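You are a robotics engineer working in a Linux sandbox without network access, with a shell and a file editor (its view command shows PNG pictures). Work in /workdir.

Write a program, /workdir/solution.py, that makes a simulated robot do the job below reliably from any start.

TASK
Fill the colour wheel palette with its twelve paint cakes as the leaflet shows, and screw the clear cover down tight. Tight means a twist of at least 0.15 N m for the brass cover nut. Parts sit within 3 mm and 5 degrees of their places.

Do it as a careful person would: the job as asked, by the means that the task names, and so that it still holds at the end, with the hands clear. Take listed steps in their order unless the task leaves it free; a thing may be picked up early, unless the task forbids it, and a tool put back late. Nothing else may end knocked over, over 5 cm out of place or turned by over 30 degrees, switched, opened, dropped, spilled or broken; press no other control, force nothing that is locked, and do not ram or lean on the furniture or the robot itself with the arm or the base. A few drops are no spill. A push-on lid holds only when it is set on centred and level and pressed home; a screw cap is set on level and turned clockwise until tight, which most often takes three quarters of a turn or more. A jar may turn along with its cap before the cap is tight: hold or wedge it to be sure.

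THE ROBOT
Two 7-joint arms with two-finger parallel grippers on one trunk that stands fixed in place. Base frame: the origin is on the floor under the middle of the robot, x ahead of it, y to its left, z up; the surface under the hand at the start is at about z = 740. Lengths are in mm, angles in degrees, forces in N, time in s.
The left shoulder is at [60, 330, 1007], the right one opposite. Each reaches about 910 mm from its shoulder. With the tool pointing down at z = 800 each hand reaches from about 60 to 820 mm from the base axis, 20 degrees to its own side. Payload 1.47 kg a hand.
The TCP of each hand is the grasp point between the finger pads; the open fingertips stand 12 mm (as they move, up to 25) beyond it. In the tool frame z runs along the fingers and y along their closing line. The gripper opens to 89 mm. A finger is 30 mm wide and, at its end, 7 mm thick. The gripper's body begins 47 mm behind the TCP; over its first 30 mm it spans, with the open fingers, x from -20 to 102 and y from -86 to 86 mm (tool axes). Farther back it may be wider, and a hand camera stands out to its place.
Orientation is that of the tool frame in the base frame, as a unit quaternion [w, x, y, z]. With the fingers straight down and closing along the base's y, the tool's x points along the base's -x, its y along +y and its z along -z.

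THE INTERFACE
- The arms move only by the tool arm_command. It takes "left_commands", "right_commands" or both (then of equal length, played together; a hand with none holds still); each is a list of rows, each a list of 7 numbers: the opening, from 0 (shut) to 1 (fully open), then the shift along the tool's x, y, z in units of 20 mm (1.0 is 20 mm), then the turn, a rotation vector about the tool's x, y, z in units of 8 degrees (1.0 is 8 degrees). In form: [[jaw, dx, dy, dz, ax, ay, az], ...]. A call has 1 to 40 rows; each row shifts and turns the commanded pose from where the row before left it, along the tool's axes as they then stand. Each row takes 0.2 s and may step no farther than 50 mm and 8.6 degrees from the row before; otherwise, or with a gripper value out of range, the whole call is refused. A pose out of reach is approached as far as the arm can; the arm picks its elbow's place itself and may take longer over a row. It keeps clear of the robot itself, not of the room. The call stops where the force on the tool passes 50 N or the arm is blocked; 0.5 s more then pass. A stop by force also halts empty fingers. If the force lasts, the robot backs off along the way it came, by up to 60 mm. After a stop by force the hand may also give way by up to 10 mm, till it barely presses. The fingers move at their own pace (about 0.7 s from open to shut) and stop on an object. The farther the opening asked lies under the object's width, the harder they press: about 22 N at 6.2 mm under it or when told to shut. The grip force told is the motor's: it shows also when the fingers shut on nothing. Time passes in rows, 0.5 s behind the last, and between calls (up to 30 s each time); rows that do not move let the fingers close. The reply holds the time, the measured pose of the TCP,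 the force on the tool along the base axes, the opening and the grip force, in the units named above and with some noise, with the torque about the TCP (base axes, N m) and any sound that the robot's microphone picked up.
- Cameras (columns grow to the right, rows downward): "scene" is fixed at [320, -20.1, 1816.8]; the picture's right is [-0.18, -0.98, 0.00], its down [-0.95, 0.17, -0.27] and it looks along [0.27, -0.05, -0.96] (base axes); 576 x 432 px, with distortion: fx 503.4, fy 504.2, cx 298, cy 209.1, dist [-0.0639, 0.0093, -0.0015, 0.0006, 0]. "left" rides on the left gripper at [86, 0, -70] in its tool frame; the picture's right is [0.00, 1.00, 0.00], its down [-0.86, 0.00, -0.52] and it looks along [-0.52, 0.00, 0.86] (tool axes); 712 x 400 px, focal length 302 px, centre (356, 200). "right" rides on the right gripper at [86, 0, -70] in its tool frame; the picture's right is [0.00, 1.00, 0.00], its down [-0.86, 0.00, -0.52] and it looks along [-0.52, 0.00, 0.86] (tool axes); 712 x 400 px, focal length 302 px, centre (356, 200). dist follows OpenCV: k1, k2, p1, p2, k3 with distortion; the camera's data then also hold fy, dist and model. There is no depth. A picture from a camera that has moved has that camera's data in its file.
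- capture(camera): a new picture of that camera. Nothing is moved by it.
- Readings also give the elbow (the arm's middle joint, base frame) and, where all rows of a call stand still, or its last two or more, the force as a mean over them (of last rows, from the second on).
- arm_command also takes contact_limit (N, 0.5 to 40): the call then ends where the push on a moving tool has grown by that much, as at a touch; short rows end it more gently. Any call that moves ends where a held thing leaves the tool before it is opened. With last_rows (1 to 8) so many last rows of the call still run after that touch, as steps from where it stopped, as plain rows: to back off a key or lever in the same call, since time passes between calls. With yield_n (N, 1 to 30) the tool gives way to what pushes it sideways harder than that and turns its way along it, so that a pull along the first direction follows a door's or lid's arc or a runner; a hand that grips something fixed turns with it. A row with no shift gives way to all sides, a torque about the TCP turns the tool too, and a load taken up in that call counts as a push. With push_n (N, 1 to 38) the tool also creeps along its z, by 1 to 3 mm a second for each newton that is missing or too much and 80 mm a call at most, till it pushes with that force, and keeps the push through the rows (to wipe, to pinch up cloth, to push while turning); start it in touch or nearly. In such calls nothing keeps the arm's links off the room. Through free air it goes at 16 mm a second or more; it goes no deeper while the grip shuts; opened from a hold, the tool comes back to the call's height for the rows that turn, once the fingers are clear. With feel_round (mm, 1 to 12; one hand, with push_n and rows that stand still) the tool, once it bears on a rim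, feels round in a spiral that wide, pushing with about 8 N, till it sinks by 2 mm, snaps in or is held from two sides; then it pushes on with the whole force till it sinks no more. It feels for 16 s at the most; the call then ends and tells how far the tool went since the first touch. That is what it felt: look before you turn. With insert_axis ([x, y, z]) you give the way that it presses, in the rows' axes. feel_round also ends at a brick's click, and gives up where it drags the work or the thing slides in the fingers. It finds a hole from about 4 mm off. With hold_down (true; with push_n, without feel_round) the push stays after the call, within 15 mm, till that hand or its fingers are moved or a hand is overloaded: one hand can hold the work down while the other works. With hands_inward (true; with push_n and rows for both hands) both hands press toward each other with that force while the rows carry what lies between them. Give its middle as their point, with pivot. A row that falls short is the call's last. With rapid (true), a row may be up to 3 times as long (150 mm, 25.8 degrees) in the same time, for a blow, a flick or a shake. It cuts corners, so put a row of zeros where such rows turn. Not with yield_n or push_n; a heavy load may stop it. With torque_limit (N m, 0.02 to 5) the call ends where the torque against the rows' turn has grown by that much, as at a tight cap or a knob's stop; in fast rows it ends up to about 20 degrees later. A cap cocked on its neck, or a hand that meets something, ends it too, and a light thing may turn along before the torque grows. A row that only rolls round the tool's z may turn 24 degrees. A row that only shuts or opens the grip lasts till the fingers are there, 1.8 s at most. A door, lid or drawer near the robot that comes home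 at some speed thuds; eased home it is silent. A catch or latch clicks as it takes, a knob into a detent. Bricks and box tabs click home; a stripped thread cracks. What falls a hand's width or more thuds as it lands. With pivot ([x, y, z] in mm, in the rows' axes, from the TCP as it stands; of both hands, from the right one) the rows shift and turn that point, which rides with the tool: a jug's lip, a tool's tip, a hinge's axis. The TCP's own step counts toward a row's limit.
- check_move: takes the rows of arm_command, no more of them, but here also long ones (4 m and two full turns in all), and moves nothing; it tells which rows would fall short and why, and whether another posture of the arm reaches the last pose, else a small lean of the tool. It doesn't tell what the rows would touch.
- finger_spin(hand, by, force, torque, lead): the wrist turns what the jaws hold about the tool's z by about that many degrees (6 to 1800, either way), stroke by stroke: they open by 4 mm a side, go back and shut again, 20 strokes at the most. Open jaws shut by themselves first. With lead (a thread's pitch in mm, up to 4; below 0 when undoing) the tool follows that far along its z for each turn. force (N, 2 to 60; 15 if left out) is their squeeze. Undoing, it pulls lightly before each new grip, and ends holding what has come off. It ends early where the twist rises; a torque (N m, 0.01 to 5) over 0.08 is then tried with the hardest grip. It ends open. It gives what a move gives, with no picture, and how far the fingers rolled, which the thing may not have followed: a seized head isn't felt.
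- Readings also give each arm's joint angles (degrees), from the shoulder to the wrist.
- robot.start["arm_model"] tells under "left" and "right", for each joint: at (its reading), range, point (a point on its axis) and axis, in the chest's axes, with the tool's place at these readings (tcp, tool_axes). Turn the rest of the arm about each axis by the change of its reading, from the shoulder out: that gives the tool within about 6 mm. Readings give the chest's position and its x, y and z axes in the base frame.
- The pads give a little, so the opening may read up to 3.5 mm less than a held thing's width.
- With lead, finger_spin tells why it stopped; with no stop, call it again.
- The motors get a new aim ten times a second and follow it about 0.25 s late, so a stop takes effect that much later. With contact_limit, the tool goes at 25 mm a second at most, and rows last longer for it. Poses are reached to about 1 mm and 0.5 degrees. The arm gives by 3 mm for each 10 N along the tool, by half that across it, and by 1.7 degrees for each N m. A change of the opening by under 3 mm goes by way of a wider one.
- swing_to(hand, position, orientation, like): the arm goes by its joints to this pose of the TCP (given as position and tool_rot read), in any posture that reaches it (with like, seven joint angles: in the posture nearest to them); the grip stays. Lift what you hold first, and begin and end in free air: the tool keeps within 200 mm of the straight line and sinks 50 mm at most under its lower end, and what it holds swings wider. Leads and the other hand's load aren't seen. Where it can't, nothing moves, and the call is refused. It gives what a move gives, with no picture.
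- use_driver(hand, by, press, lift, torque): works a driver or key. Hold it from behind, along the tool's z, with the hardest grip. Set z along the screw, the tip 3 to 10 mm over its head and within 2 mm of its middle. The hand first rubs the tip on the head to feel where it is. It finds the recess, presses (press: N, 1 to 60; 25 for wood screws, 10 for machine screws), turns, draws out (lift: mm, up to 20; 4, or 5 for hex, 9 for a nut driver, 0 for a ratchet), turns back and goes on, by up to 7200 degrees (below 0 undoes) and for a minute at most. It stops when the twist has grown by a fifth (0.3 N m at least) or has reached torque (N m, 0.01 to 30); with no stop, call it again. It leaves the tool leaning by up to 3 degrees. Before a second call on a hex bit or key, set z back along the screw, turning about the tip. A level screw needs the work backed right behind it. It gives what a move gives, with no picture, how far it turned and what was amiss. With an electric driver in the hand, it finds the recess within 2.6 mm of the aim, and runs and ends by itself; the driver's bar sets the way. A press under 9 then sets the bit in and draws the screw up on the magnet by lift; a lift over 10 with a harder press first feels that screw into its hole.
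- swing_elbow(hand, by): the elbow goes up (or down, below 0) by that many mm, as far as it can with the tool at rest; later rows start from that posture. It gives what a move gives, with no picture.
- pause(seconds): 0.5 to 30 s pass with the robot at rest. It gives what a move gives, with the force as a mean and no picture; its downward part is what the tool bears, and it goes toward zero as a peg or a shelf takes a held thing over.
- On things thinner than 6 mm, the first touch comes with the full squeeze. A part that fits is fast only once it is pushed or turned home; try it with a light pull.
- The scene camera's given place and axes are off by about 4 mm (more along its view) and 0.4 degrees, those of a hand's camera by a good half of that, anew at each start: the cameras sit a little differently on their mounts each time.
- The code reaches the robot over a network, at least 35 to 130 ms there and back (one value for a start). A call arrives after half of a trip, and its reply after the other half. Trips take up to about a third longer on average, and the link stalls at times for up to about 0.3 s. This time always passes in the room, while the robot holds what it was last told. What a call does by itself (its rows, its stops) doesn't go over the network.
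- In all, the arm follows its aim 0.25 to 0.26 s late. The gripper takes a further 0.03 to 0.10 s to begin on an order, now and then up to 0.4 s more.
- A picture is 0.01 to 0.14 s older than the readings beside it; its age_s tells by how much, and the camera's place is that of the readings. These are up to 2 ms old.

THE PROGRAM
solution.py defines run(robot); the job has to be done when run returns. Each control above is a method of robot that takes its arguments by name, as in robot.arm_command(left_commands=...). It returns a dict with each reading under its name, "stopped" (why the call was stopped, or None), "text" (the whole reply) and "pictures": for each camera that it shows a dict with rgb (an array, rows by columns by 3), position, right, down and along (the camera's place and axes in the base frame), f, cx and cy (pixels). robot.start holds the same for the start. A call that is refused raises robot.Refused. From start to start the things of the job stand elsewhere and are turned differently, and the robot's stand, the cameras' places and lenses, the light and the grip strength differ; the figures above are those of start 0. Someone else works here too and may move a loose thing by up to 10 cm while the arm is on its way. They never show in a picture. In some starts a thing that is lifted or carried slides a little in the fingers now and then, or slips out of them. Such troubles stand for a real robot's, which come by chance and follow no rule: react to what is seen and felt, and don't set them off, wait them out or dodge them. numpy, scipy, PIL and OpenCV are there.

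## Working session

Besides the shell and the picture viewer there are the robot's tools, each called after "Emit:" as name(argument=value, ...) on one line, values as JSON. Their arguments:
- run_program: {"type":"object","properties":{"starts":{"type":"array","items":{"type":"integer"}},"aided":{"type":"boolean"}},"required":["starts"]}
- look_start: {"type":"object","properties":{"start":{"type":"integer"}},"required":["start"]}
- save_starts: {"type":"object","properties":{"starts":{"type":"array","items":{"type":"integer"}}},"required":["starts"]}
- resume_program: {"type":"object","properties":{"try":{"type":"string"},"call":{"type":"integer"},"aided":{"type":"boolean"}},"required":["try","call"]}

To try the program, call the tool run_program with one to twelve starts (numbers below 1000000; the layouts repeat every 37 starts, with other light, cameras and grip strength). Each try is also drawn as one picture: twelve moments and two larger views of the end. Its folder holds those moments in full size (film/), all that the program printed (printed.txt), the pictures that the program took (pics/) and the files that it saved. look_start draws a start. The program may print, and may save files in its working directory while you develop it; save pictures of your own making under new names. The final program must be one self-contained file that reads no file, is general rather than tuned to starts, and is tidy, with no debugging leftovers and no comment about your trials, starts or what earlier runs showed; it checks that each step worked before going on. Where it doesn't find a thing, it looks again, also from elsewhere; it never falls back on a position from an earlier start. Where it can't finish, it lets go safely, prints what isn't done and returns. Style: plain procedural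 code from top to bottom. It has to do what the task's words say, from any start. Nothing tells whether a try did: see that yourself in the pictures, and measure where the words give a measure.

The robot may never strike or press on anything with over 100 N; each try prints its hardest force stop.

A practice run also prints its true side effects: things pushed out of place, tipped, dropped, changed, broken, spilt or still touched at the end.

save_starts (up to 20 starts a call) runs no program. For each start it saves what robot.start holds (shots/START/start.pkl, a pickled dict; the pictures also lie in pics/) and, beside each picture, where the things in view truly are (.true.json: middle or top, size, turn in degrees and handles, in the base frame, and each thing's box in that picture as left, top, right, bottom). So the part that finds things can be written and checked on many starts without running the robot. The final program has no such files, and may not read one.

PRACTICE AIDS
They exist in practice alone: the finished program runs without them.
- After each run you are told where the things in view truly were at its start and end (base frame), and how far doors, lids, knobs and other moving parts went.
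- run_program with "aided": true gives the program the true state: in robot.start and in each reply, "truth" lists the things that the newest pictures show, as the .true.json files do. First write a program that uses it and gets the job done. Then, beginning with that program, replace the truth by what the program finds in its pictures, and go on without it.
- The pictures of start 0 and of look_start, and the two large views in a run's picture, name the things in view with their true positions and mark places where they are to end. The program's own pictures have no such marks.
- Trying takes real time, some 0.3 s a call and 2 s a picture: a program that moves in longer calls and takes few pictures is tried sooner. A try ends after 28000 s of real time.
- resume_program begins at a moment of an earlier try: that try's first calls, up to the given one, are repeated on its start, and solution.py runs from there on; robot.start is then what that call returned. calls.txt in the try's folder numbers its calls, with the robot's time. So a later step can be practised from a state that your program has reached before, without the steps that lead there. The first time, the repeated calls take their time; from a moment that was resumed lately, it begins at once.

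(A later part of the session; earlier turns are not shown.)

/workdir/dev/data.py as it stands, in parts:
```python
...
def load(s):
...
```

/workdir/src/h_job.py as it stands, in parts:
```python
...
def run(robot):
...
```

Emit:
run_program(starts=[1000,1001,1002,1003,1004,1005,1006,1007,1008,1009], aided=false)

```text
start 1000: the program ran to its end; ended at 1125 s after 621 calls; force stops 0; side effects: none; picture: runs/036_start1000/film.png
truly, at the start (base frame, mm): colour wheel palette middle [386.0, -86.0, 776.0], turned -179.0 degrees; yellow paint cake middle [760.0, 203.0, 759.0], turned -164.0 degrees; orange paint cake middle [795.0, 140.0, 753.0], turned 91.0 degrees; red paint cake middle [662.0, 29.0, 759.0], turned -12.0 degrees; pink paint cake middle [739.0, -17.0, 759.0], turned 177.0 degrees; purple paint cake middle [598.0, 161.0, 759.0], turned 131.0 degrees; blue paint cake middle [600.0, 7.0, 759.0], turned 22.0 degrees; teal paint cake middle [598.0, 223.0, 759.0], turned -170.0 degrees; green paint cake middle [655.0, 106.0, 759.0], turned 178.0 degrees; brown paint cake middle [717.0, 273.0, 750.0], turned -34.0 degrees; black paint cake middle [358.0, 250.0, 750.0], turned 77.0 degrees; grey paint cake middle [427.0, 53.0, 753.0], turned 93.0 degrees; white paint cake middle [505.0, 142.0, 759.0], turned 19.0 degrees; clear palette cover middle [638.0, -383.0, 758.0], turned 77.0 degrees; brass cover nut middle [714.0, -95.0, 756.0], turned 126.0 degrees; paint project board middle [610.0, -115.0, 744.0], turned -90.0 degrees
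truly, at the end (base frame, mm): colour wheel palette middle [385.0, -91.0, 776.0], turned -176.0 degrees; yellow paint cake middle [390.0, -166.0, 765.0], turned 175.0 degrees; orange paint cake middle [352.0, -158.0, 762.0], turned 134.0 degrees; red paint cake middle [323.0, -133.0, 761.0], turned -82.0 degrees; pink paint cake middle [310.0, -96.0, 760.0], turned 88.0 degrees; purple paint cake middle [318.0, -58.0, 760.0], turned -8.0 degrees; blue paint cake middle [344.0, -29.0, 762.0], turned 41.0 degrees; teal paint cake middle [381.0, -16.0, 764.0], turned 175.0 degrees; green paint cake middle [418.0, -24.0, 766.0], turned 121.0 degrees; brown paint cake middle [448.0, -49.0, 768.0], turned -113.0 degrees; black paint cake middle [460.0, -86.0, 769.0], turned 132.0 degrees; grey paint cake middle [452.0, -124.0, 768.0], turned 14.0 degrees; white paint cake middle [427.0, -153.0, 767.0], turned 14.0 degrees; clear palette cover middle [384.0, -92.0, 786.0], turned 126.0 degrees; brass cover nut middle [383.0, -91.0, 802.0], turned 115.0 degrees
Done.

start 1001: the program ran to its end; ended at 970 s after 552 calls; force stops 0; side effects: none; picture: runs/036_start1001/film.png
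truly, at the start (base frame, mm): colour wheel palette middle [600.0, -144.0, 780.0], turned 172.0 degrees; yellow paint cake middle [705.0, 165.0, 759.0], turned 120.0 degrees; orange paint cake middle [399.0, 18.0, 750.0], turned -118.0 degrees; red paint cake middle [424.0, 171.0, 753.0], turned -92.0 degrees; pink paint cake middle [346.0, -146.0, 750.0], turned -17.0 degrees; purple paint cake middle [634.0, 171.0, 759.0], turned 13.0 degrees; blue paint cake middle [642.0, 104.0, 759.0], turned 175.0 degrees; teal paint cake middle [644.0, 56.0, 759.0], turned 164.0 degrees; green paint cake middle [420.0, -181.0, 750.0], turned 168.0 degrees; brown paint cake middle [560.0, 270.0, 750.0], turned 152.0 degrees; black paint cake middle [523.0, 172.0, 759.0], turned -179.0 degrees; grey paint cake middle [765.0, 89.0, 759.0], turned 13.0 degrees; white paint cake middle [711.0, 67.0, 759.0], turned -180.0 degrees; clear palette cover middle [630.0, -456.0, 758.0], turned 77.0 degrees; brass cover nut middle [535.0, -298.0, 756.0], turned 77.0 degrees; paint project board middle [610.0, -165.0, 744.0], turned -90.0 degrees
truly, at the end (base frame, mm): colour wheel palette middle [599.0, -146.0, 780.0], turned 171.0 degrees; yellow paint cake middle [588.0, -220.0, 768.0], turned 85.0 degrees; orange paint cake middle [552.0, -204.0, 768.0], turned 172.0 degrees; red paint cake middle [529.0, -173.0, 768.0], turned 172.0 degrees; pink paint cake middle [525.0, -134.0, 768.0], turned 43.0 degrees; purple paint cake middle [540.0, -99.0, 768.0], turned 46.0 degrees; blue paint cake middle [572.0, -76.0, 768.0], turned 156.0 degrees; teal paint cake middle [611.0, -72.0, 768.0], turned 144.0 degrees; green paint cake middle [646.0, -87.0, 768.0], turned 138.0 degrees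; brown paint cake middle [669.0, -119.0, 768.0], turned 71.0 degrees; black paint cake middle [673.0, -157.0, 768.0], turned 76.0 degrees; grey paint cake middle [657.0, -192.0, 768.0], turned 51.0 degrees; white paint cake middle [626.0, -215.0, 768.0], turned 164.0 degrees; clear palette cover middle [599.0, -146.0, 789.0], turned 106.0 degrees; brass cover nut middle [599.0, -146.0, 806.0], turned 57.0 degrees; paint project board middle [610.0, -165.0, 744.0], turned -90.0 degrees
Done.

start 1002: the program ran to its end; ended at 986 s after 544 calls; force stops 0; side effects: none; picture: runs/036_start1002/film.png
truly, at the start (base frame, mm): colour wheel palette middle [570.0, -165.0, 780.0], turned -90.0 degrees; yellow paint cake middle [439.0, -84.0, 754.0], turned 97.0 degrees; orange paint cake middle [756.0, -29.0, 759.0], turned -28.0 degrees; red paint cake middle [671.0, 228.0, 750.0], turned 42.0 degrees; pink paint cake middle [596.0, -15.0, 759.0], turned -7.0 degrees; purple paint cake middle [698.0, 102.0, 759.0], turned -121.0 degrees; blue paint cake middle [797.0, 136.0, 753.0], turned -88.0 degrees; teal paint cake middle [347.0, 77.0, 750.0], turned 38.0 degrees; green paint cake middle [558.0, 63.0, 759.0], turned 68.0 degrees; brown paint cake middle [720.0, 174.0, 759.0], turned 142.0 degrees; black paint cake middle [627.0, 57.0, 759.0], turned -56.0 degrees; grey paint cake middle [380.0, -114.0, 750.0], turned 139.0 degrees; white paint cake middle [497.0, 170.0, 759.0], turned -17.0 degrees; clear palette cover middle [513.0, -431.0, 758.0], turned 88.0 degrees; brass cover nut middle [709.0, -263.0, 756.0], turned 12.0 degrees; paint project board middle [610.0, -165.0, 744.0], turned -90.0 degrees
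truly, at the end (base frame, mm): colour wheel palette middle [562.0, -173.0, 780.0], turned -90.0 degrees; yellow paint cake middle [637.0, -173.0, 768.0], turned 41.0 degrees; orange paint cake middle [627.0, -210.0, 768.0], turned 20.0 degrees; red paint cake middle [600.0, -237.0, 768.0], turned 51.0 degrees; pink paint cake middle [562.0, -248.0, 768.0], turned -35.0 degrees; purple paint cake middle [524.0, -237.0, 768.0], turned 176.0 degrees; blue paint cake middle [497.0, -210.0, 768.0], turned -64.0 degrees; teal paint cake middle [487.0, -172.0, 768.0], turned -63.0 degrees; green paint cake middle [497.0, -136.0, 768.0], turned 92.0 degrees; brown paint cake middle [524.0, -108.0, 768.0], turned 148.0 degrees; black paint cake middle [562.0, -98.0, 768.0], turned -65.0 degrees; grey paint cake middle [599.0, -108.0, 768.0], turned 99.0 degrees; white paint cake middle [627.0, -135.0, 768.0], turned -102.0 degrees; clear palette cover middle [562.0, -173.0, 789.0], turned 119.0 degrees; brass cover nut middle [562.0, -173.0, 806.0], turned -8.0 degrees; paint project board middle [610.0, -165.0, 744.0], turned -90.0 degrees
Done.

start 1003: the program ran to its end; ended at 1157 s after 662 calls; force stops 0; side effects: none; picture: runs/036_start1003/film.png
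truly, at the start (base frame, mm): colour wheel palette middle [656.0, -53.0, 780.0], turned 89.0 degrees; yellow paint cake middle [389.0, 96.0, 750.0], turned 44.0 degrees; orange paint cake middle [617.0, 160.0, 759.0], turned -164.0 degrees; red paint cake middle [714.0, 322.0, 750.0], turned 39.0 degrees; pink paint cake middle [615.0, 333.0, 750.0], turned 58.0 degrees; purple paint cake middle [489.0, -1.0, 750.0], turned -69.0 degrees; blue paint cake middle [611.0, 225.0, 759.0], turned -14.0 degrees; teal paint cake middle [573.0, 300.0, 753.0], turned -180.0 degrees; green paint cake middle [685.0, 253.0, 759.0], turned 53.0 degrees; brown paint cake middle [827.0, 241.0, 759.0], turned -121.0 degrees; black paint cake middle [808.0, -30.0, 759.0], turned 4.0 degrees; grey paint cake middle [857.0, 58.0, 759.0], turned 135.0 degrees; white paint cake middle [710.0, 120.0, 759.0], turned -35.0 degrees; clear palette cover middle [709.0, -396.0, 758.0], turned 149.0 degrees; brass cover nut middle [643.0, -234.0, 756.0], turned 175.0 degrees
truly, at the end (base frame, mm): colour wheel palette middle [628.0, -66.0, 780.0], turned 89.0 degrees; yellow paint cake middle [553.0, -65.0, 768.0], turned 10.0 degrees; orange paint cake middle [564.0, -28.0, 768.0], turned -129.0 degrees; red paint cake middle [591.0, -1.0, 768.0], turned 46.0 degrees; pink paint cake middle [629.0, 9.0, 768.0], turned 43.0 degrees; purple paint cake middle [666.0, -2.0, 768.0], turned -119.0 degrees; blue paint cake middle [693.0, -29.0, 768.0], turned -99.0 degrees; teal paint cake middle [703.0, -67.0, 768.0], turned -7.0 degrees; green paint cake middle [692.0, -104.0, 768.0], turned 79.0 degrees; brown paint cake middle [665.0, -131.0, 768.0], turned -78.0 degrees; black paint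 cake middle [627.0, -141.0, 768.0], turned 51.0 degrees; grey paint cake middle [590.0, -130.0, 768.0], turned 134.0 degrees; white paint cake middle [562.0, -103.0, 768.0], turned -126.0 degrees; clear palette cover middle [628.0, -67.0, 789.0], turned 178.0 degrees; brass cover nut middle [628.0, -66.0, 806.0], turned 156.0 degrees
Done.

start 1004: the program ran to its end; ended at 935 s after 553 calls; force stops 0; side effects: none; picture: runs/036_start1004/film.png
truly, at the start (base frame, mm): colour wheel palette middle [625.0, -160.0, 780.0], turned 4.0 degrees; yellow paint cake middle [360.0, -206.0, 750.0], turned 81.0 degrees; orange paint cake middle [650.0, 17.0, 759.0], turned 157.0 degrees; red paint cake middle [622.0, 126.0, 759.0], turned -158.0 degrees; pink paint cake middle [517.0, 166.0, 759.0], turned 94.0 degrees; purple paint cake middle [376.0, -22.0, 750.0], turned -117.0 degrees; blue paint cake middle [745.0, 81.0, 759.0], turned -147.0 degrees; teal paint cake middle [348.0, 83.0, 750.0], turned 137.0 degrees; green paint cake middle [590.0, 187.0, 754.0], turned -8.0 degrees; brown paint cake middle [698.0, 172.0, 759.0], turned 28.0 degrees; black paint cake middle [718.0, -7.0, 759.0], turned 121.0 degrees; grey paint cake middle [632.0, 245.0, 750.0], turned -61.0 degrees; white paint cake middle [363.0, -141.0, 750.0], turned 102.0 degrees; clear palette cover middle [611.0, -463.0, 758.0], turned -141.0 degrees; brass cover nut middle [560.0, 29.0, 756.0], turned -159.0 degrees; paint project board middle [610.0, -165.0, 744.0], turned -90.0 degrees
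truly, at the end (base frame, mm): colour wheel palette middle [625.0, -160.0, 780.0], turned 4.0 degrees; yellow paint cake middle [620.0, -85.0, 768.0], turned 90.0 degrees; orange paint cake middle [658.0, -92.0, 768.0], turned 117.0 degrees; red paint cake middle [687.0, -118.0, 768.0], turned 136.0 degrees; pink paint cake middle [700.0, -154.0, 768.0], turned -1.0 degrees; purple paint cake middle [693.0, -192.0, 768.0], turned -87.0 degrees; blue paint cake middle [667.0, -222.0, 768.0], turned -98.0 degrees; teal paint cake middle [630.0, -234.0, 768.0], turned 112.0 degrees; green paint cake middle [592.0, -227.0, 768.0], turned -99.0 degrees; brown paint cake middle [563.0, -201.0, 768.0], turned -37.0 degrees; black paint cake middle [550.0, -165.0, 768.0], turned 38.0 degrees; grey paint cake middle [558.0, -127.0, 768.0], turned -27.0 degrees; white paint cake middle [583.0, -98.0, 768.0], turned 108.0 degrees; clear palette cover middle [626.0, -160.0, 789.0], turned -112.0 degrees; brass cover nut middle [625.0, -160.0, 806.0], turned 145.0 degrees; paint project board middle [610.0, -165.0, 744.0], turned -90.0 degrees
Done.

start 1005: the program ran to its end; ended at 941 s after 533 calls; force stops 0; side effects: none; picture: runs/036_start1005/film.png
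truly, at the start (base frame, mm): colour wheel palette middle [611.0, -148.0, 780.0], turned -1.0 degrees; yellow paint cake middle [626.0, 2.0, 759.0], turned 102.0 degrees; orange paint cake middle [473.0, 51.0, 759.0], turned 47.0 degrees; red paint cake middle [406.0, -207.0, 750.0], turned 90.0 degrees; pink paint cake middle [440.0, -10.0, 754.0], turned 12.0 degrees; purple paint cake middle [450.0, 234.0, 750.0], turned 136.0 degrees; blue paint cake middle [315.0, -19.0, 750.0], turned -109.0 degrees; teal paint cake middle [667.0, 104.0, 759.0], turned 115.0 degrees; green paint cake middle [650.0, 246.0, 750.0], turned -78.0 degrees; brown paint cake middle [751.0, -73.0, 759.0], turned 83.0 degrees; black paint cake middle [504.0, 238.0, 750.0], turned 136.0 degrees; grey paint cake middle [377.0, -84.0, 750.0], turned 100.0 degrees; white paint cake middle [595.0, 257.0, 750.0], turned 66.0 degrees; clear palette cover middle [537.0, -453.0, 758.0], turned -79.0 degrees; brass cover nut middle [460.0, -179.0, 756.0], turned 41.0 degrees; paint project board middle [610.0, -165.0, 744.0], turned -90.0 degrees
truly, at the end (base frame, mm): colour wheel palette middle [607.0, -154.0, 780.0], turned -2.0 degrees; yellow paint cake middle [610.0, -79.0, 768.0], turned 91.0 degrees; orange paint cake middle [647.0, -91.0, 768.0], turned -5.0 degrees; red paint cake middle [674.0, -119.0, 768.0], turned 28.0 degrees; pink paint cake middle [682.0, -157.0, 768.0], turned -77.0 degrees; purple paint cake middle [671.0, -194.0, 768.0], turned 169.0 degrees; blue paint cake middle [642.0, -220.0, 768.0], turned -121.0 degrees; teal paint cake middle [604.0, -229.0, 768.0], turned 97.0 degrees; green paint cake middle [566.0, -218.0, 768.0], turned -153.0 degrees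; brown paint cake middle [541.0, -189.0, 768.0], turned -6.0 degrees; black paint cake middle [532.0, -151.0, 768.0], turned 31.0 degrees; grey paint cake middle [544.0, -114.0, 768.0], turned 130.0 degrees; white paint cake middle [573.0, -88.0, 768.0], turned 92.0 degrees; clear palette cover middle [607.0, -154.0, 789.0], turned -49.0 degrees; brass cover nut middle [607.0, -154.0, 806.0], turned 15.0 degrees; paint project board middle [610.0, -165.0, 744.0], turned -90.0 degrees
Done.

start 1006: the program ran to its end; ended at 1036 s after 598 calls; force stops 0; side effects: none; picture: runs/036_start1006/film.png
truly, at the start (base frame, mm): colour wheel palette middle [570.0, -165.0, 780.0], turned -90.0 degrees; yellow paint cake middle [740.0, 76.0, 759.0], turned -85.0 degrees; orange paint cake middle [548.0, 188.0, 750.0], turned 118.0 degrees; red paint cake middle [538.0, 74.0, 759.0], turned -40.0 degrees; pink paint cake middle [678.0, 45.0, 759.0], turned 90.0 degrees; purple paint cake middle [392.0, -25.0, 750.0], turned -52.0 degrees; blue paint cake middle [468.0, 249.0, 750.0], turned -174.0 degrees; teal paint cake middle [746.0, 21.0, 759.0], turned -33.0 degrees; green paint cake middle [416.0, -163.0, 750.0], turned 11.0 degrees; brown paint cake middle [666.0, 215.0, 750.0], turned -175.0 degrees; black paint cake middle [571.0, 122.0, 759.0], turned -23.0 degrees; grey paint cake middle [290.0, 120.0, 750.0], turned 138.0 degrees; white paint cake middle [725.0, -31.0, 759.0], turned 101.0 degrees; clear palette cover middle [638.0, -464.0, 758.0], turned 167.0 degrees; brass cover nut middle [731.0, -88.0, 756.0], turned 9.0 degrees; paint project board middle [610.0, -165.0, 744.0], turned -90.0 degrees
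truly, at the end (base frame, mm): colour wheel palette middle [570.0, -165.0, 780.0], turned -90.0 degrees; yellow paint cake middle [645.0, -165.0, 768.0], turned -112.0 degrees; orange paint cake middle [634.0, -202.0, 768.0], turned 154.0 degrees; red paint cake middle [608.0, -229.0, 768.0], turned -41.0 degrees; pink paint cake middle [570.0, -239.0, 768.0], turned 73.0 degrees; purple paint cake middle [532.0, -229.0, 768.0], turned -101.0 degrees; blue paint cake middle [505.0, -202.0, 768.0], turned 110.0 degrees; teal paint cake middle [495.0, -164.0, 768.0], turned 32.0 degrees; green paint cake middle [505.0, -127.0, 768.0], turned 50.0 degrees; brown paint cake middle [532.0, -100.0, 768.0], turned -170.0 degrees; black paint cake middle [570.0, -89.0, 768.0], turned -43.0 degrees; grey paint cake middle [608.0, -100.0, 768.0], turned 94.0 degrees; white paint cake middle [635.0, -127.0, 768.0], turned 29.0 degrees; clear palette cover middle [569.0, -165.0, 789.0], turned -164.0 degrees; brass cover nut middle [570.0, -165.0, 806.0], turned -33.0 degrees; paint project board middle [610.0, -165.0, 744.0], turned -90.0 degrees
Done.

start 1007: the program ran to its end; ended at 958 s after 516 calls; force stops 0; side effects: none; picture: runs/036_start1007/film.png
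truly, at the start (base frame, mm): colour wheel palette middle [518.0, -142.0, 780.0], turned 83.0 degrees; yellow paint cake middle [672.0, -21.0, 759.0], turned -5.0 degrees; orange paint cake middle [731.0, 35.0, 759.0], turned 78.0 degrees; red paint cake middle [598.0, 143.0, 759.0], turned 139.0 degrees; pink paint cake middle [601.0, 221.0, 750.0], turned 81.0 degrees; purple paint cake middle [334.0, 77.0, 750.0], turned -4.0 degrees; blue paint cake middle [619.0, 89.0, 759.0], turned -148.0 degrees; teal paint cake middle [425.0, 5.0, 753.0], turned -85.0 degrees; green paint cake middle [720.0, -192.0, 759.0], turned 148.0 degrees; brown paint cake middle [518.0, 242.0, 750.0], turned -90.0 degrees; black paint cake middle [488.0, 138.0, 759.0], turned 40.0 degrees; grey paint cake middle [323.0, -69.0, 750.0], turned -179.0 degrees; white paint cake middle [712.0, -63.0, 759.0], turned 95.0 degrees; clear palette cover middle [643.0, -463.0, 758.0], turned 0.0 degrees; brass cover nut middle [574.0, -334.0, 756.0], turned 27.0 degrees; paint project board middle [610.0, -165.0, 744.0], turned -90.0 degrees
truly, at the end (base frame, mm): colour wheel palette middle [518.0, -143.0, 780.0], turned 83.0 degrees; yellow paint cake middle [444.0, -133.0, 768.0], turned -21.0 degrees; orange paint cake middle [458.0, -97.0, 768.0], turned 134.0 degrees; red paint cake middle [489.0, -73.0, 768.0], turned 145.0 degrees; pink paint cake middle [527.0, -68.0, 768.0], turned 56.0 degrees; purple paint cake middle [564.0, -83.0, 768.0], turned -68.0 degrees; blue paint cake middle [587.0, -114.0, 768.0], turned 121.0 degrees; teal paint cake middle [592.0, -152.0, 768.0], turned -135.0 degrees; green paint cake middle [577.0, -188.0, 768.0], turned 167.0 degrees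; brown paint cake middle [546.0, -211.0, 768.0], turned -105.0 degrees; black paint cake middle [508.0, -217.0, 768.0], turned 16.0 degrees; grey paint cake middle [472.0, -202.0, 768.0], turned 130.0 degrees; white paint cake middle [448.0, -171.0, 768.0], turned 175.0 degrees; clear palette cover middle [518.0, -142.0, 789.0], turned 29.0 degrees; brass cover nut middle [518.0, -143.0, 806.0], turned 17.0 degrees; paint project board middle [610.0, -165.0, 744.0], turned -90.0 degrees
Done.

start 1008: the program ran to its end; ended at 971 s after 557 calls; force stops 0; side effects: none; picture: runs/036_start1008/film.png
truly, at the start (base frame, mm): colour wheel palette middle [460.0, -213.0, 780.0], turned 6.0 degrees; yellow paint cake middle [724.0, -99.0, 759.0], turned 88.0 degrees; orange paint cake middle [522.0, 219.0, 750.0], turned -110.0 degrees; red paint cake middle [461.0, -25.0, 759.0], turned 66.0 degrees; pink paint cake middle [458.0, 26.0, 759.0], turned -71.0 degrees; purple paint cake middle [405.0, 109.0, 750.0], turned -173.0 degrees; blue paint cake middle [732.0, 56.0, 759.0], turned 18.0 degrees; teal paint cake middle [814.0, 176.0, 750.0], turned -35.0 degrees; green paint cake middle [482.0, 107.0, 759.0], turned -11.0 degrees; brown paint cake middle [436.0, 168.0, 754.0], turned -45.0 degrees; black paint cake middle [540.0, 136.0, 759.0], turned -103.0 degrees; grey paint cake middle [515.0, -33.0, 759.0], turned -161.0 degrees; white paint cake middle [514.0, 60.0, 759.0], turned -123.0 degrees; clear palette cover middle [647.0, -464.0, 758.0], turned -91.0 degrees; brass cover nut middle [482.0, -376.0, 756.0], turned 147.0 degrees; paint project board middle [610.0, -165.0, 744.0], turned -90.0 degrees
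truly, at the end (base frame, mm): colour wheel palette middle [493.0, -212.0, 780.0], turned 6.0 degrees; yellow paint cake middle [485.0, -139.0, 768.0], turned 88.0 degrees; orange paint cake middle [523.0, -144.0, 768.0], turned -145.0 degrees; red paint cake middle [554.0, -168.0, 768.0], turned 76.0 degrees; pink paint cake middle [568.0, -204.0, 768.0], turned -172.0 degrees; purple paint cake middle [562.0, -242.0, 768.0], turned -133.0 degrees; blue paint cake middle [538.0, -273.0, 768.0], turned 51.0 degrees; teal paint cake middle [502.0, -287.0, 768.0], turned -45.0 degrees; green paint cake middle [464.0, -281.0, 768.0], turned -43.0 degrees; brown paint cake middle [433.0, -257.0, 768.0], turned -130.0 degrees; black paint cake middle [419.0, -221.0, 768.0], turned 172.0 degrees; grey paint cake middle [425.0, -183.0, 768.0], turned -121.0 degrees; white paint cake middle [449.0, -153.0, 768.0], turned -123.0 degrees; clear palette cover middle [494.0, -213.0, 789.0], turned -61.0 degrees; brass cover nut middle [493.0, -212.0, 806.0], turned 136.0 degrees; paint project board middle [610.0, -165.0, 744.0], turned -90.0 degrees
Done.

start 1009: the program ran to its end; ended at 1075 s after 633 calls; force stops 0; side effects: none; picture: runs/036_start1009/film.png
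truly, at the start (base frame, mm): colour wheel palette middle [605.0, -42.0, 780.0], turned 86.0 degrees; yellow paint cake middle [490.0, 101.0, 755.0], turned 52.0 degrees; orange paint cake middle [663.0, 353.0, 750.0], turned 171.0 degrees; red paint cake middle [794.0, 11.0, 759.0], turned -131.0 degrees; pink paint cake middle [446.0, 236.0, 750.0], turned 51.0 degrees; purple paint cake middle [525.0, 161.0, 759.0], turned 27.0 degrees; blue paint cake middle [759.0, 256.0, 759.0], turned -132.0 degrees; teal paint cake middle [414.0, 290.0, 750.0], turned -34.0 degrees; green paint cake middle [612.0, 346.0, 750.0], turned -154.0 degrees; brown paint cake middle [631.0, 143.0, 759.0], turned 1.0 degrees; black paint cake middle [783.0, 191.0, 759.0], turned 18.0 degrees; grey paint cake middle [467.0, -160.0, 750.0], turned -12.0 degrees; white paint cake middle [587.0, 234.0, 759.0], turned -112.0 degrees; clear palette cover middle [655.0, -396.0, 758.0], turned 55.0 degrees; brass cover nut middle [397.0, -145.0, 747.0], turned -67.0 degrees; paint project board middle [660.0, -65.0, 744.0], turned -90.0 degrees
truly, at the end (base frame, mm): colour wheel palette middle [606.0, -51.0, 780.0], turned 83.0 degrees; yellow paint cake middle [532.0, -42.0, 768.0], turned 37.0 degrees; orange paint cake middle [546.0, -6.0, 768.0], turned -171.0 degrees; red paint cake middle [576.0, 19.0, 768.0], turned -88.0 degrees; pink paint cake middle [614.0, 23.0, 768.0], turned 24.0 degrees; purple paint cake middle [651.0, 10.0, 768.0], turned -21.0 degrees; blue paint cake middle [674.0, -21.0, 768.0], turned 143.0 degrees; teal paint cake middle [680.0, -59.0, 768.0], turned 8.0 degrees; black paint cake middle [597.0, -125.0, 768.0], turned -15.0 degrees; white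 paint cake middle [537.0, -81.0, 768.0], turned -45.0 degrees; clear palette cover middle [606.0, -51.0, 789.0], turned 85.0 degrees; brass cover nut middle [606.0, -51.0, 806.0], turned -100.0 degrees
Done.
```

View /workdir/runs/036_start1009/film.png

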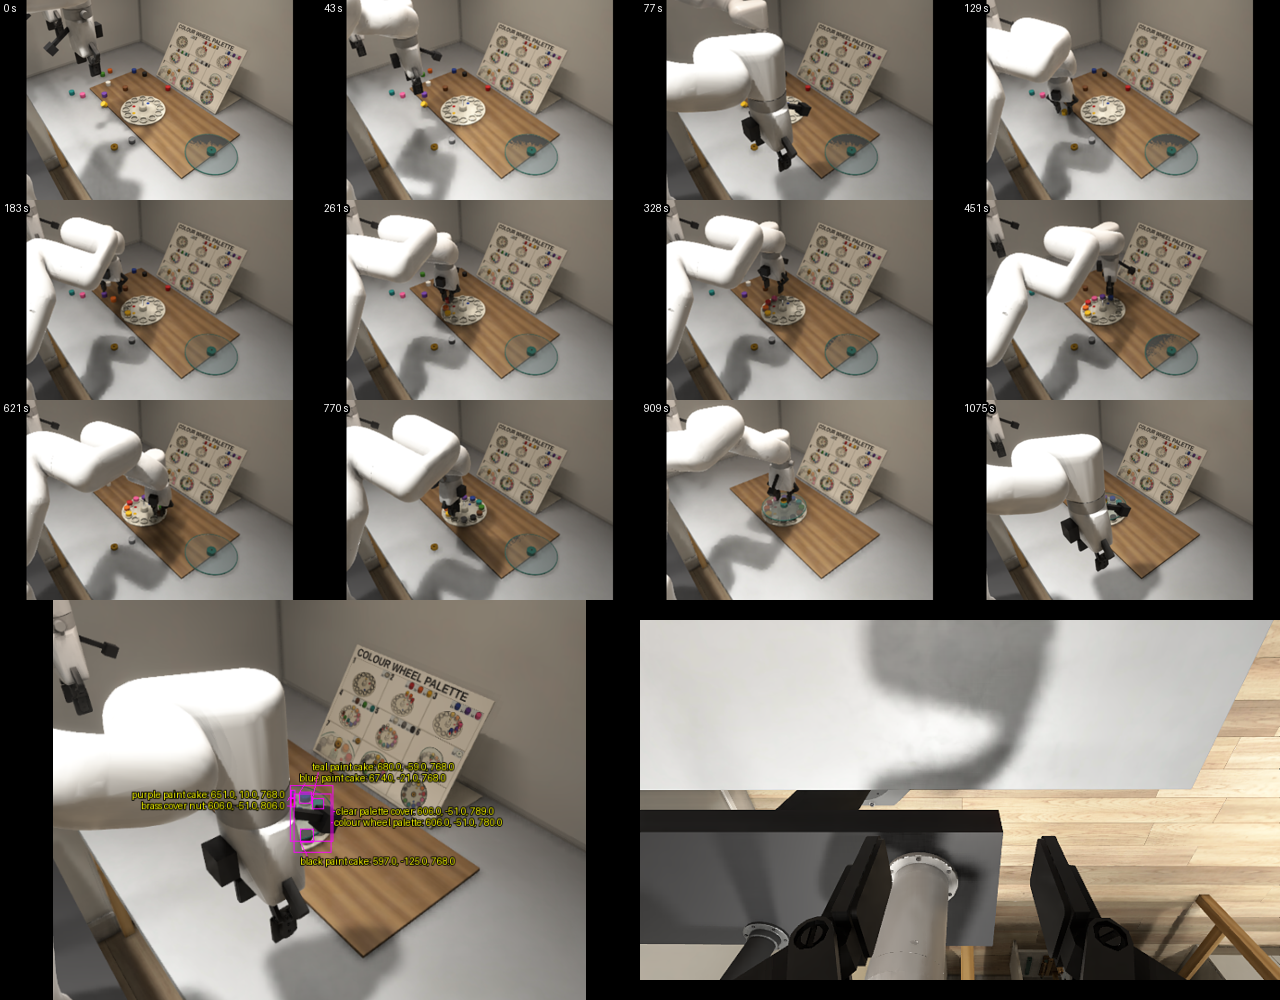

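```bash
cd /workdir && ls runs/036_start1009 runs/036_start1009/film && ls runs/036_start1009/pics | tail -5 && tail -25 runs/036_start1009/calls.txt | cut -c1-260
```

```text
runs/036_start1009:
calls.txt
film
film.png
pics
printed.txt
solution.py

runs/036_start1009/film:
00_0s.png
01_43s.png
02_77s.png
03_129s.png
04_183s.png
05_261s.png
06_328s.png
07_451s.png
08_621s.png
09_770s.png
10_909s.png
11_1075s.png
656_right.png
664_right.json
664_right.png
685_right.json
685_right.png
609 859.1 s arm_command
610 862.5 s arm_command
611 863.5 s pause
612 863.6 s capture
613 865.2 s arm_command
614 866.0 s arm_command
615 866.8 s arm_command
616 867.5 s arm_command
617 869.1 s arm_command
618 909.4 s finger_spin
619 957.9 s finger_spin
620 1006.1 s finger_spin
621 1025.7 s finger_spin
622 1037.7 s finger_spin
623 1048.9 s finger_spin
624 1060.1 s finger_spin
625 1064.9 s finger_spin
626 1066.0 s arm_command
627 1067.2 s arm_command
628 1068.2 s arm_command
629 1069.2 s pause
630 1069.2 s capture
631 1071.0 s arm_command
632 1073.7 s swing_to
633 1074.6 s arm_command
```

```bash
cd /workdir && cat > dev/last.py <<'E'
import sys,glob,os,cv2,numpy as np
ims=[]
for d in sorted(glob.glob('/workdir/runs/'+sys.argv[1])):
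    f=sorted(glob.glob(d+'/pics/*_right.png'),key=lambda p:int(os.path.basename(p).split('_')[0]))[int(sys.argv[2]) if len(sys.argv)>2 else -1]
    im=cv2.imread(f)[:, 96:616].copy()
    cv2.putText(im,d.split('/')[-1],(5,20),0,.6,(0,255,255),2); ims.append(im)
while len(ims)%4: ims.append(ims[0]*0)
cv2.imwrite('/tmp/last.png',np.vstack([np.hstack(ims[i:i+4]) for i in range(0,len(ims),4)]))
E
python dev/last.py '036_*'; ls runs/036_start1009/pics | wc -l; for d in runs/036_*; do echo $d $(grep -c finger_spin $d/calls.txt); done
```

```text
194
runs/036_start1000 7
runs/036_start1001 8
runs/036_start1002 8
runs/036_start1003 8
runs/036_start1004 6
runs/036_start1005 7
runs/036_start1006 8
runs/036_start1007 8
runs/036_start1008 8
runs/036_start1009 8
```

View /tmp/last.png

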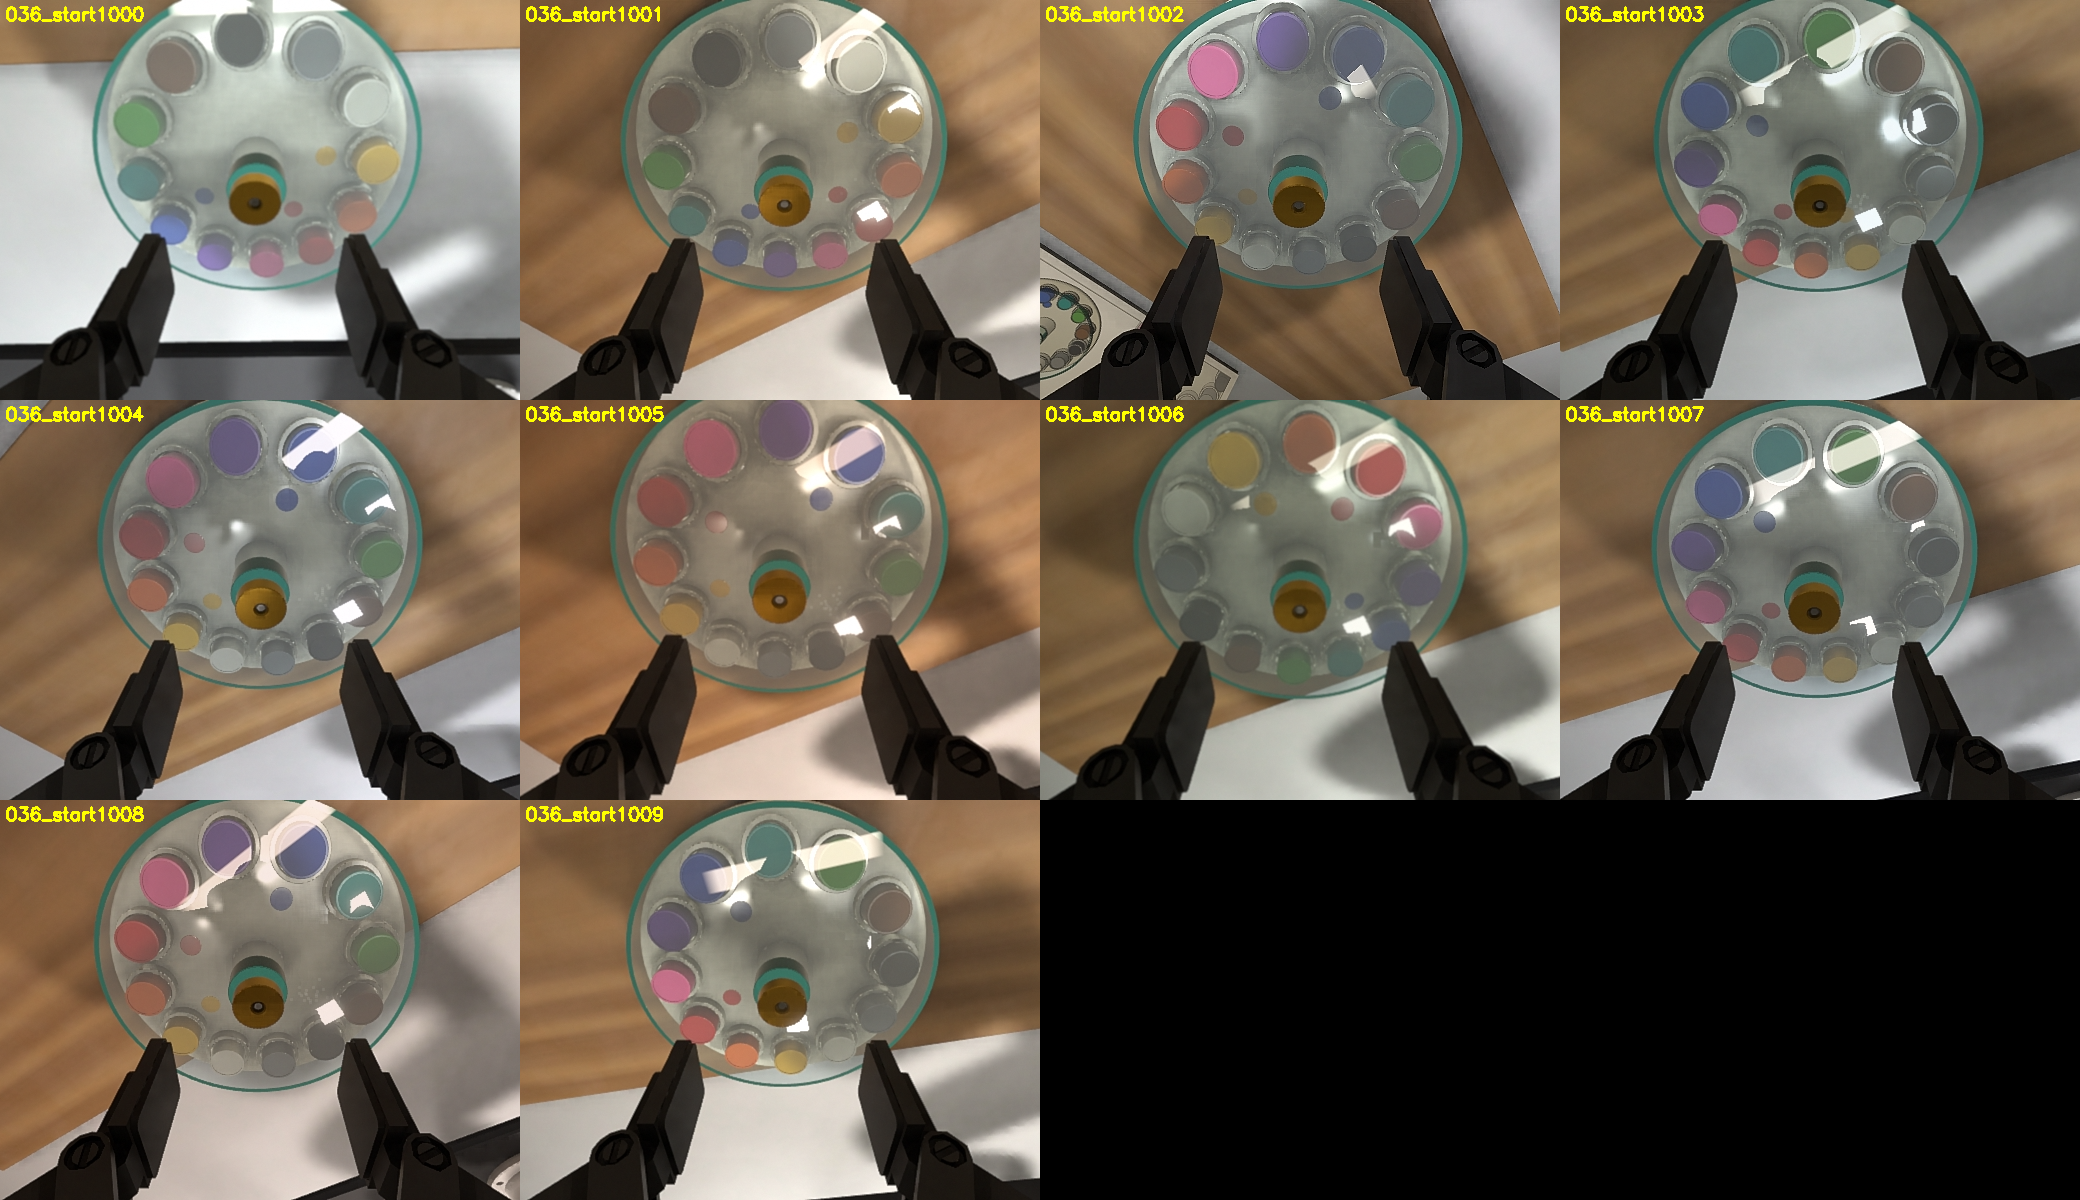

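```bash
cd /workdir && cat runs/036_start1000/pics/$(ls runs/036_start1000/pics | grep json | tail -1); cat > dev/ups.py <<'E'
import sys,glob,os,json,cv2,numpy as np
# crops of cakes at their true end places, from the nearest late pictures
def crops(run,name,p,n=5):
    out=[]
    fs=sorted(glob.glob(f'/workdir/runs/{run}/pics/*_right.json'),key=lambda p:int(os.path.basename(p).split('_')[0]))
    c=[]
    for k,f in enumerate(fs):
        j=json.load(open(f)); j=j.get('camera',j) if isinstance(j.get('camera'),dict) else j
        q=(np.array(p)+[0,0,10]-j['position'])@np.array([j['right'],j['down'],j['along']]).T
        u,v=j['cx']+j['f']*q[0]/q[2],j['cy']+j['f']*q[1]/q[2]
        if q[2]>0 and 50<u<660 and 45<v<290 and k>len(fs)-32 and k<len(fs)-5: c.append((q[2],f,u,v,j['f']))
    for d,f,u,v,ff in sorted(c)[:n]:
        im=cv2.imread(f[:-4]+'png'); r=int(20*ff/d)
        im=cv2.getRectSubPix(im,(2*r,2*r),(u,v)); im=cv2.resize(im,(180,180),interpolation=cv2.INTER_CUBIC)
        im=np.clip(im*(150/max(im[60:120,60:120].max(2).mean(),1)),0,255).astype(np.uint8)
        out.append(im)
    while len(out)<n: out.append(np.zeros((180,180,3),np.uint8))
    im=np.hstack(out); cv2.putText(im,run[-4:]+' '+name,(3,14),0,.5,(0,255,255),1); return im
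L=eval(sys.argv[1]); ims=[crops(*a) for a in L]
if len(ims)%2: ims.append(ims[0]*0)
cv2.imwrite('/tmp/ups.png',np.vstack([np.hstack(ims[i:i+2]) for i in range(0,len(ims),2)]))
E
python dev/ups.py "[('036_start1000','orange',(352,-158,762)),('036_start1000','grey',(452,-124,768)),('036_start1001','red',(529,-173,768)),('036_start1002','blue',(497,-210,768)),('036_start1003','teal',(703,-67,768)),('036_start1007','teal',(592,-152,768)),('036_start1002','yellow',(637,-173,768)),('036_start1004','green',(592,-227,768)),('036_start1005','pink',(682,-157,768)),('036_start1008','brown',(433,-257,768)),('036_start1009','yellow',(532,-42,768)),('036_start1006','ref red',(608,-229,768))]"
```

```text
{"position": [459.9, -95.1, 947.1], "right": [-0.0289, -0.9996, -0.0049], "down": [-0.8838, 0.0231, 0.4672], "along": [-0.4669, 0.0178, -0.8841], "f": 302.3, "cx": 356.0, "cy": 200.0, "age_s": 0.027}
```

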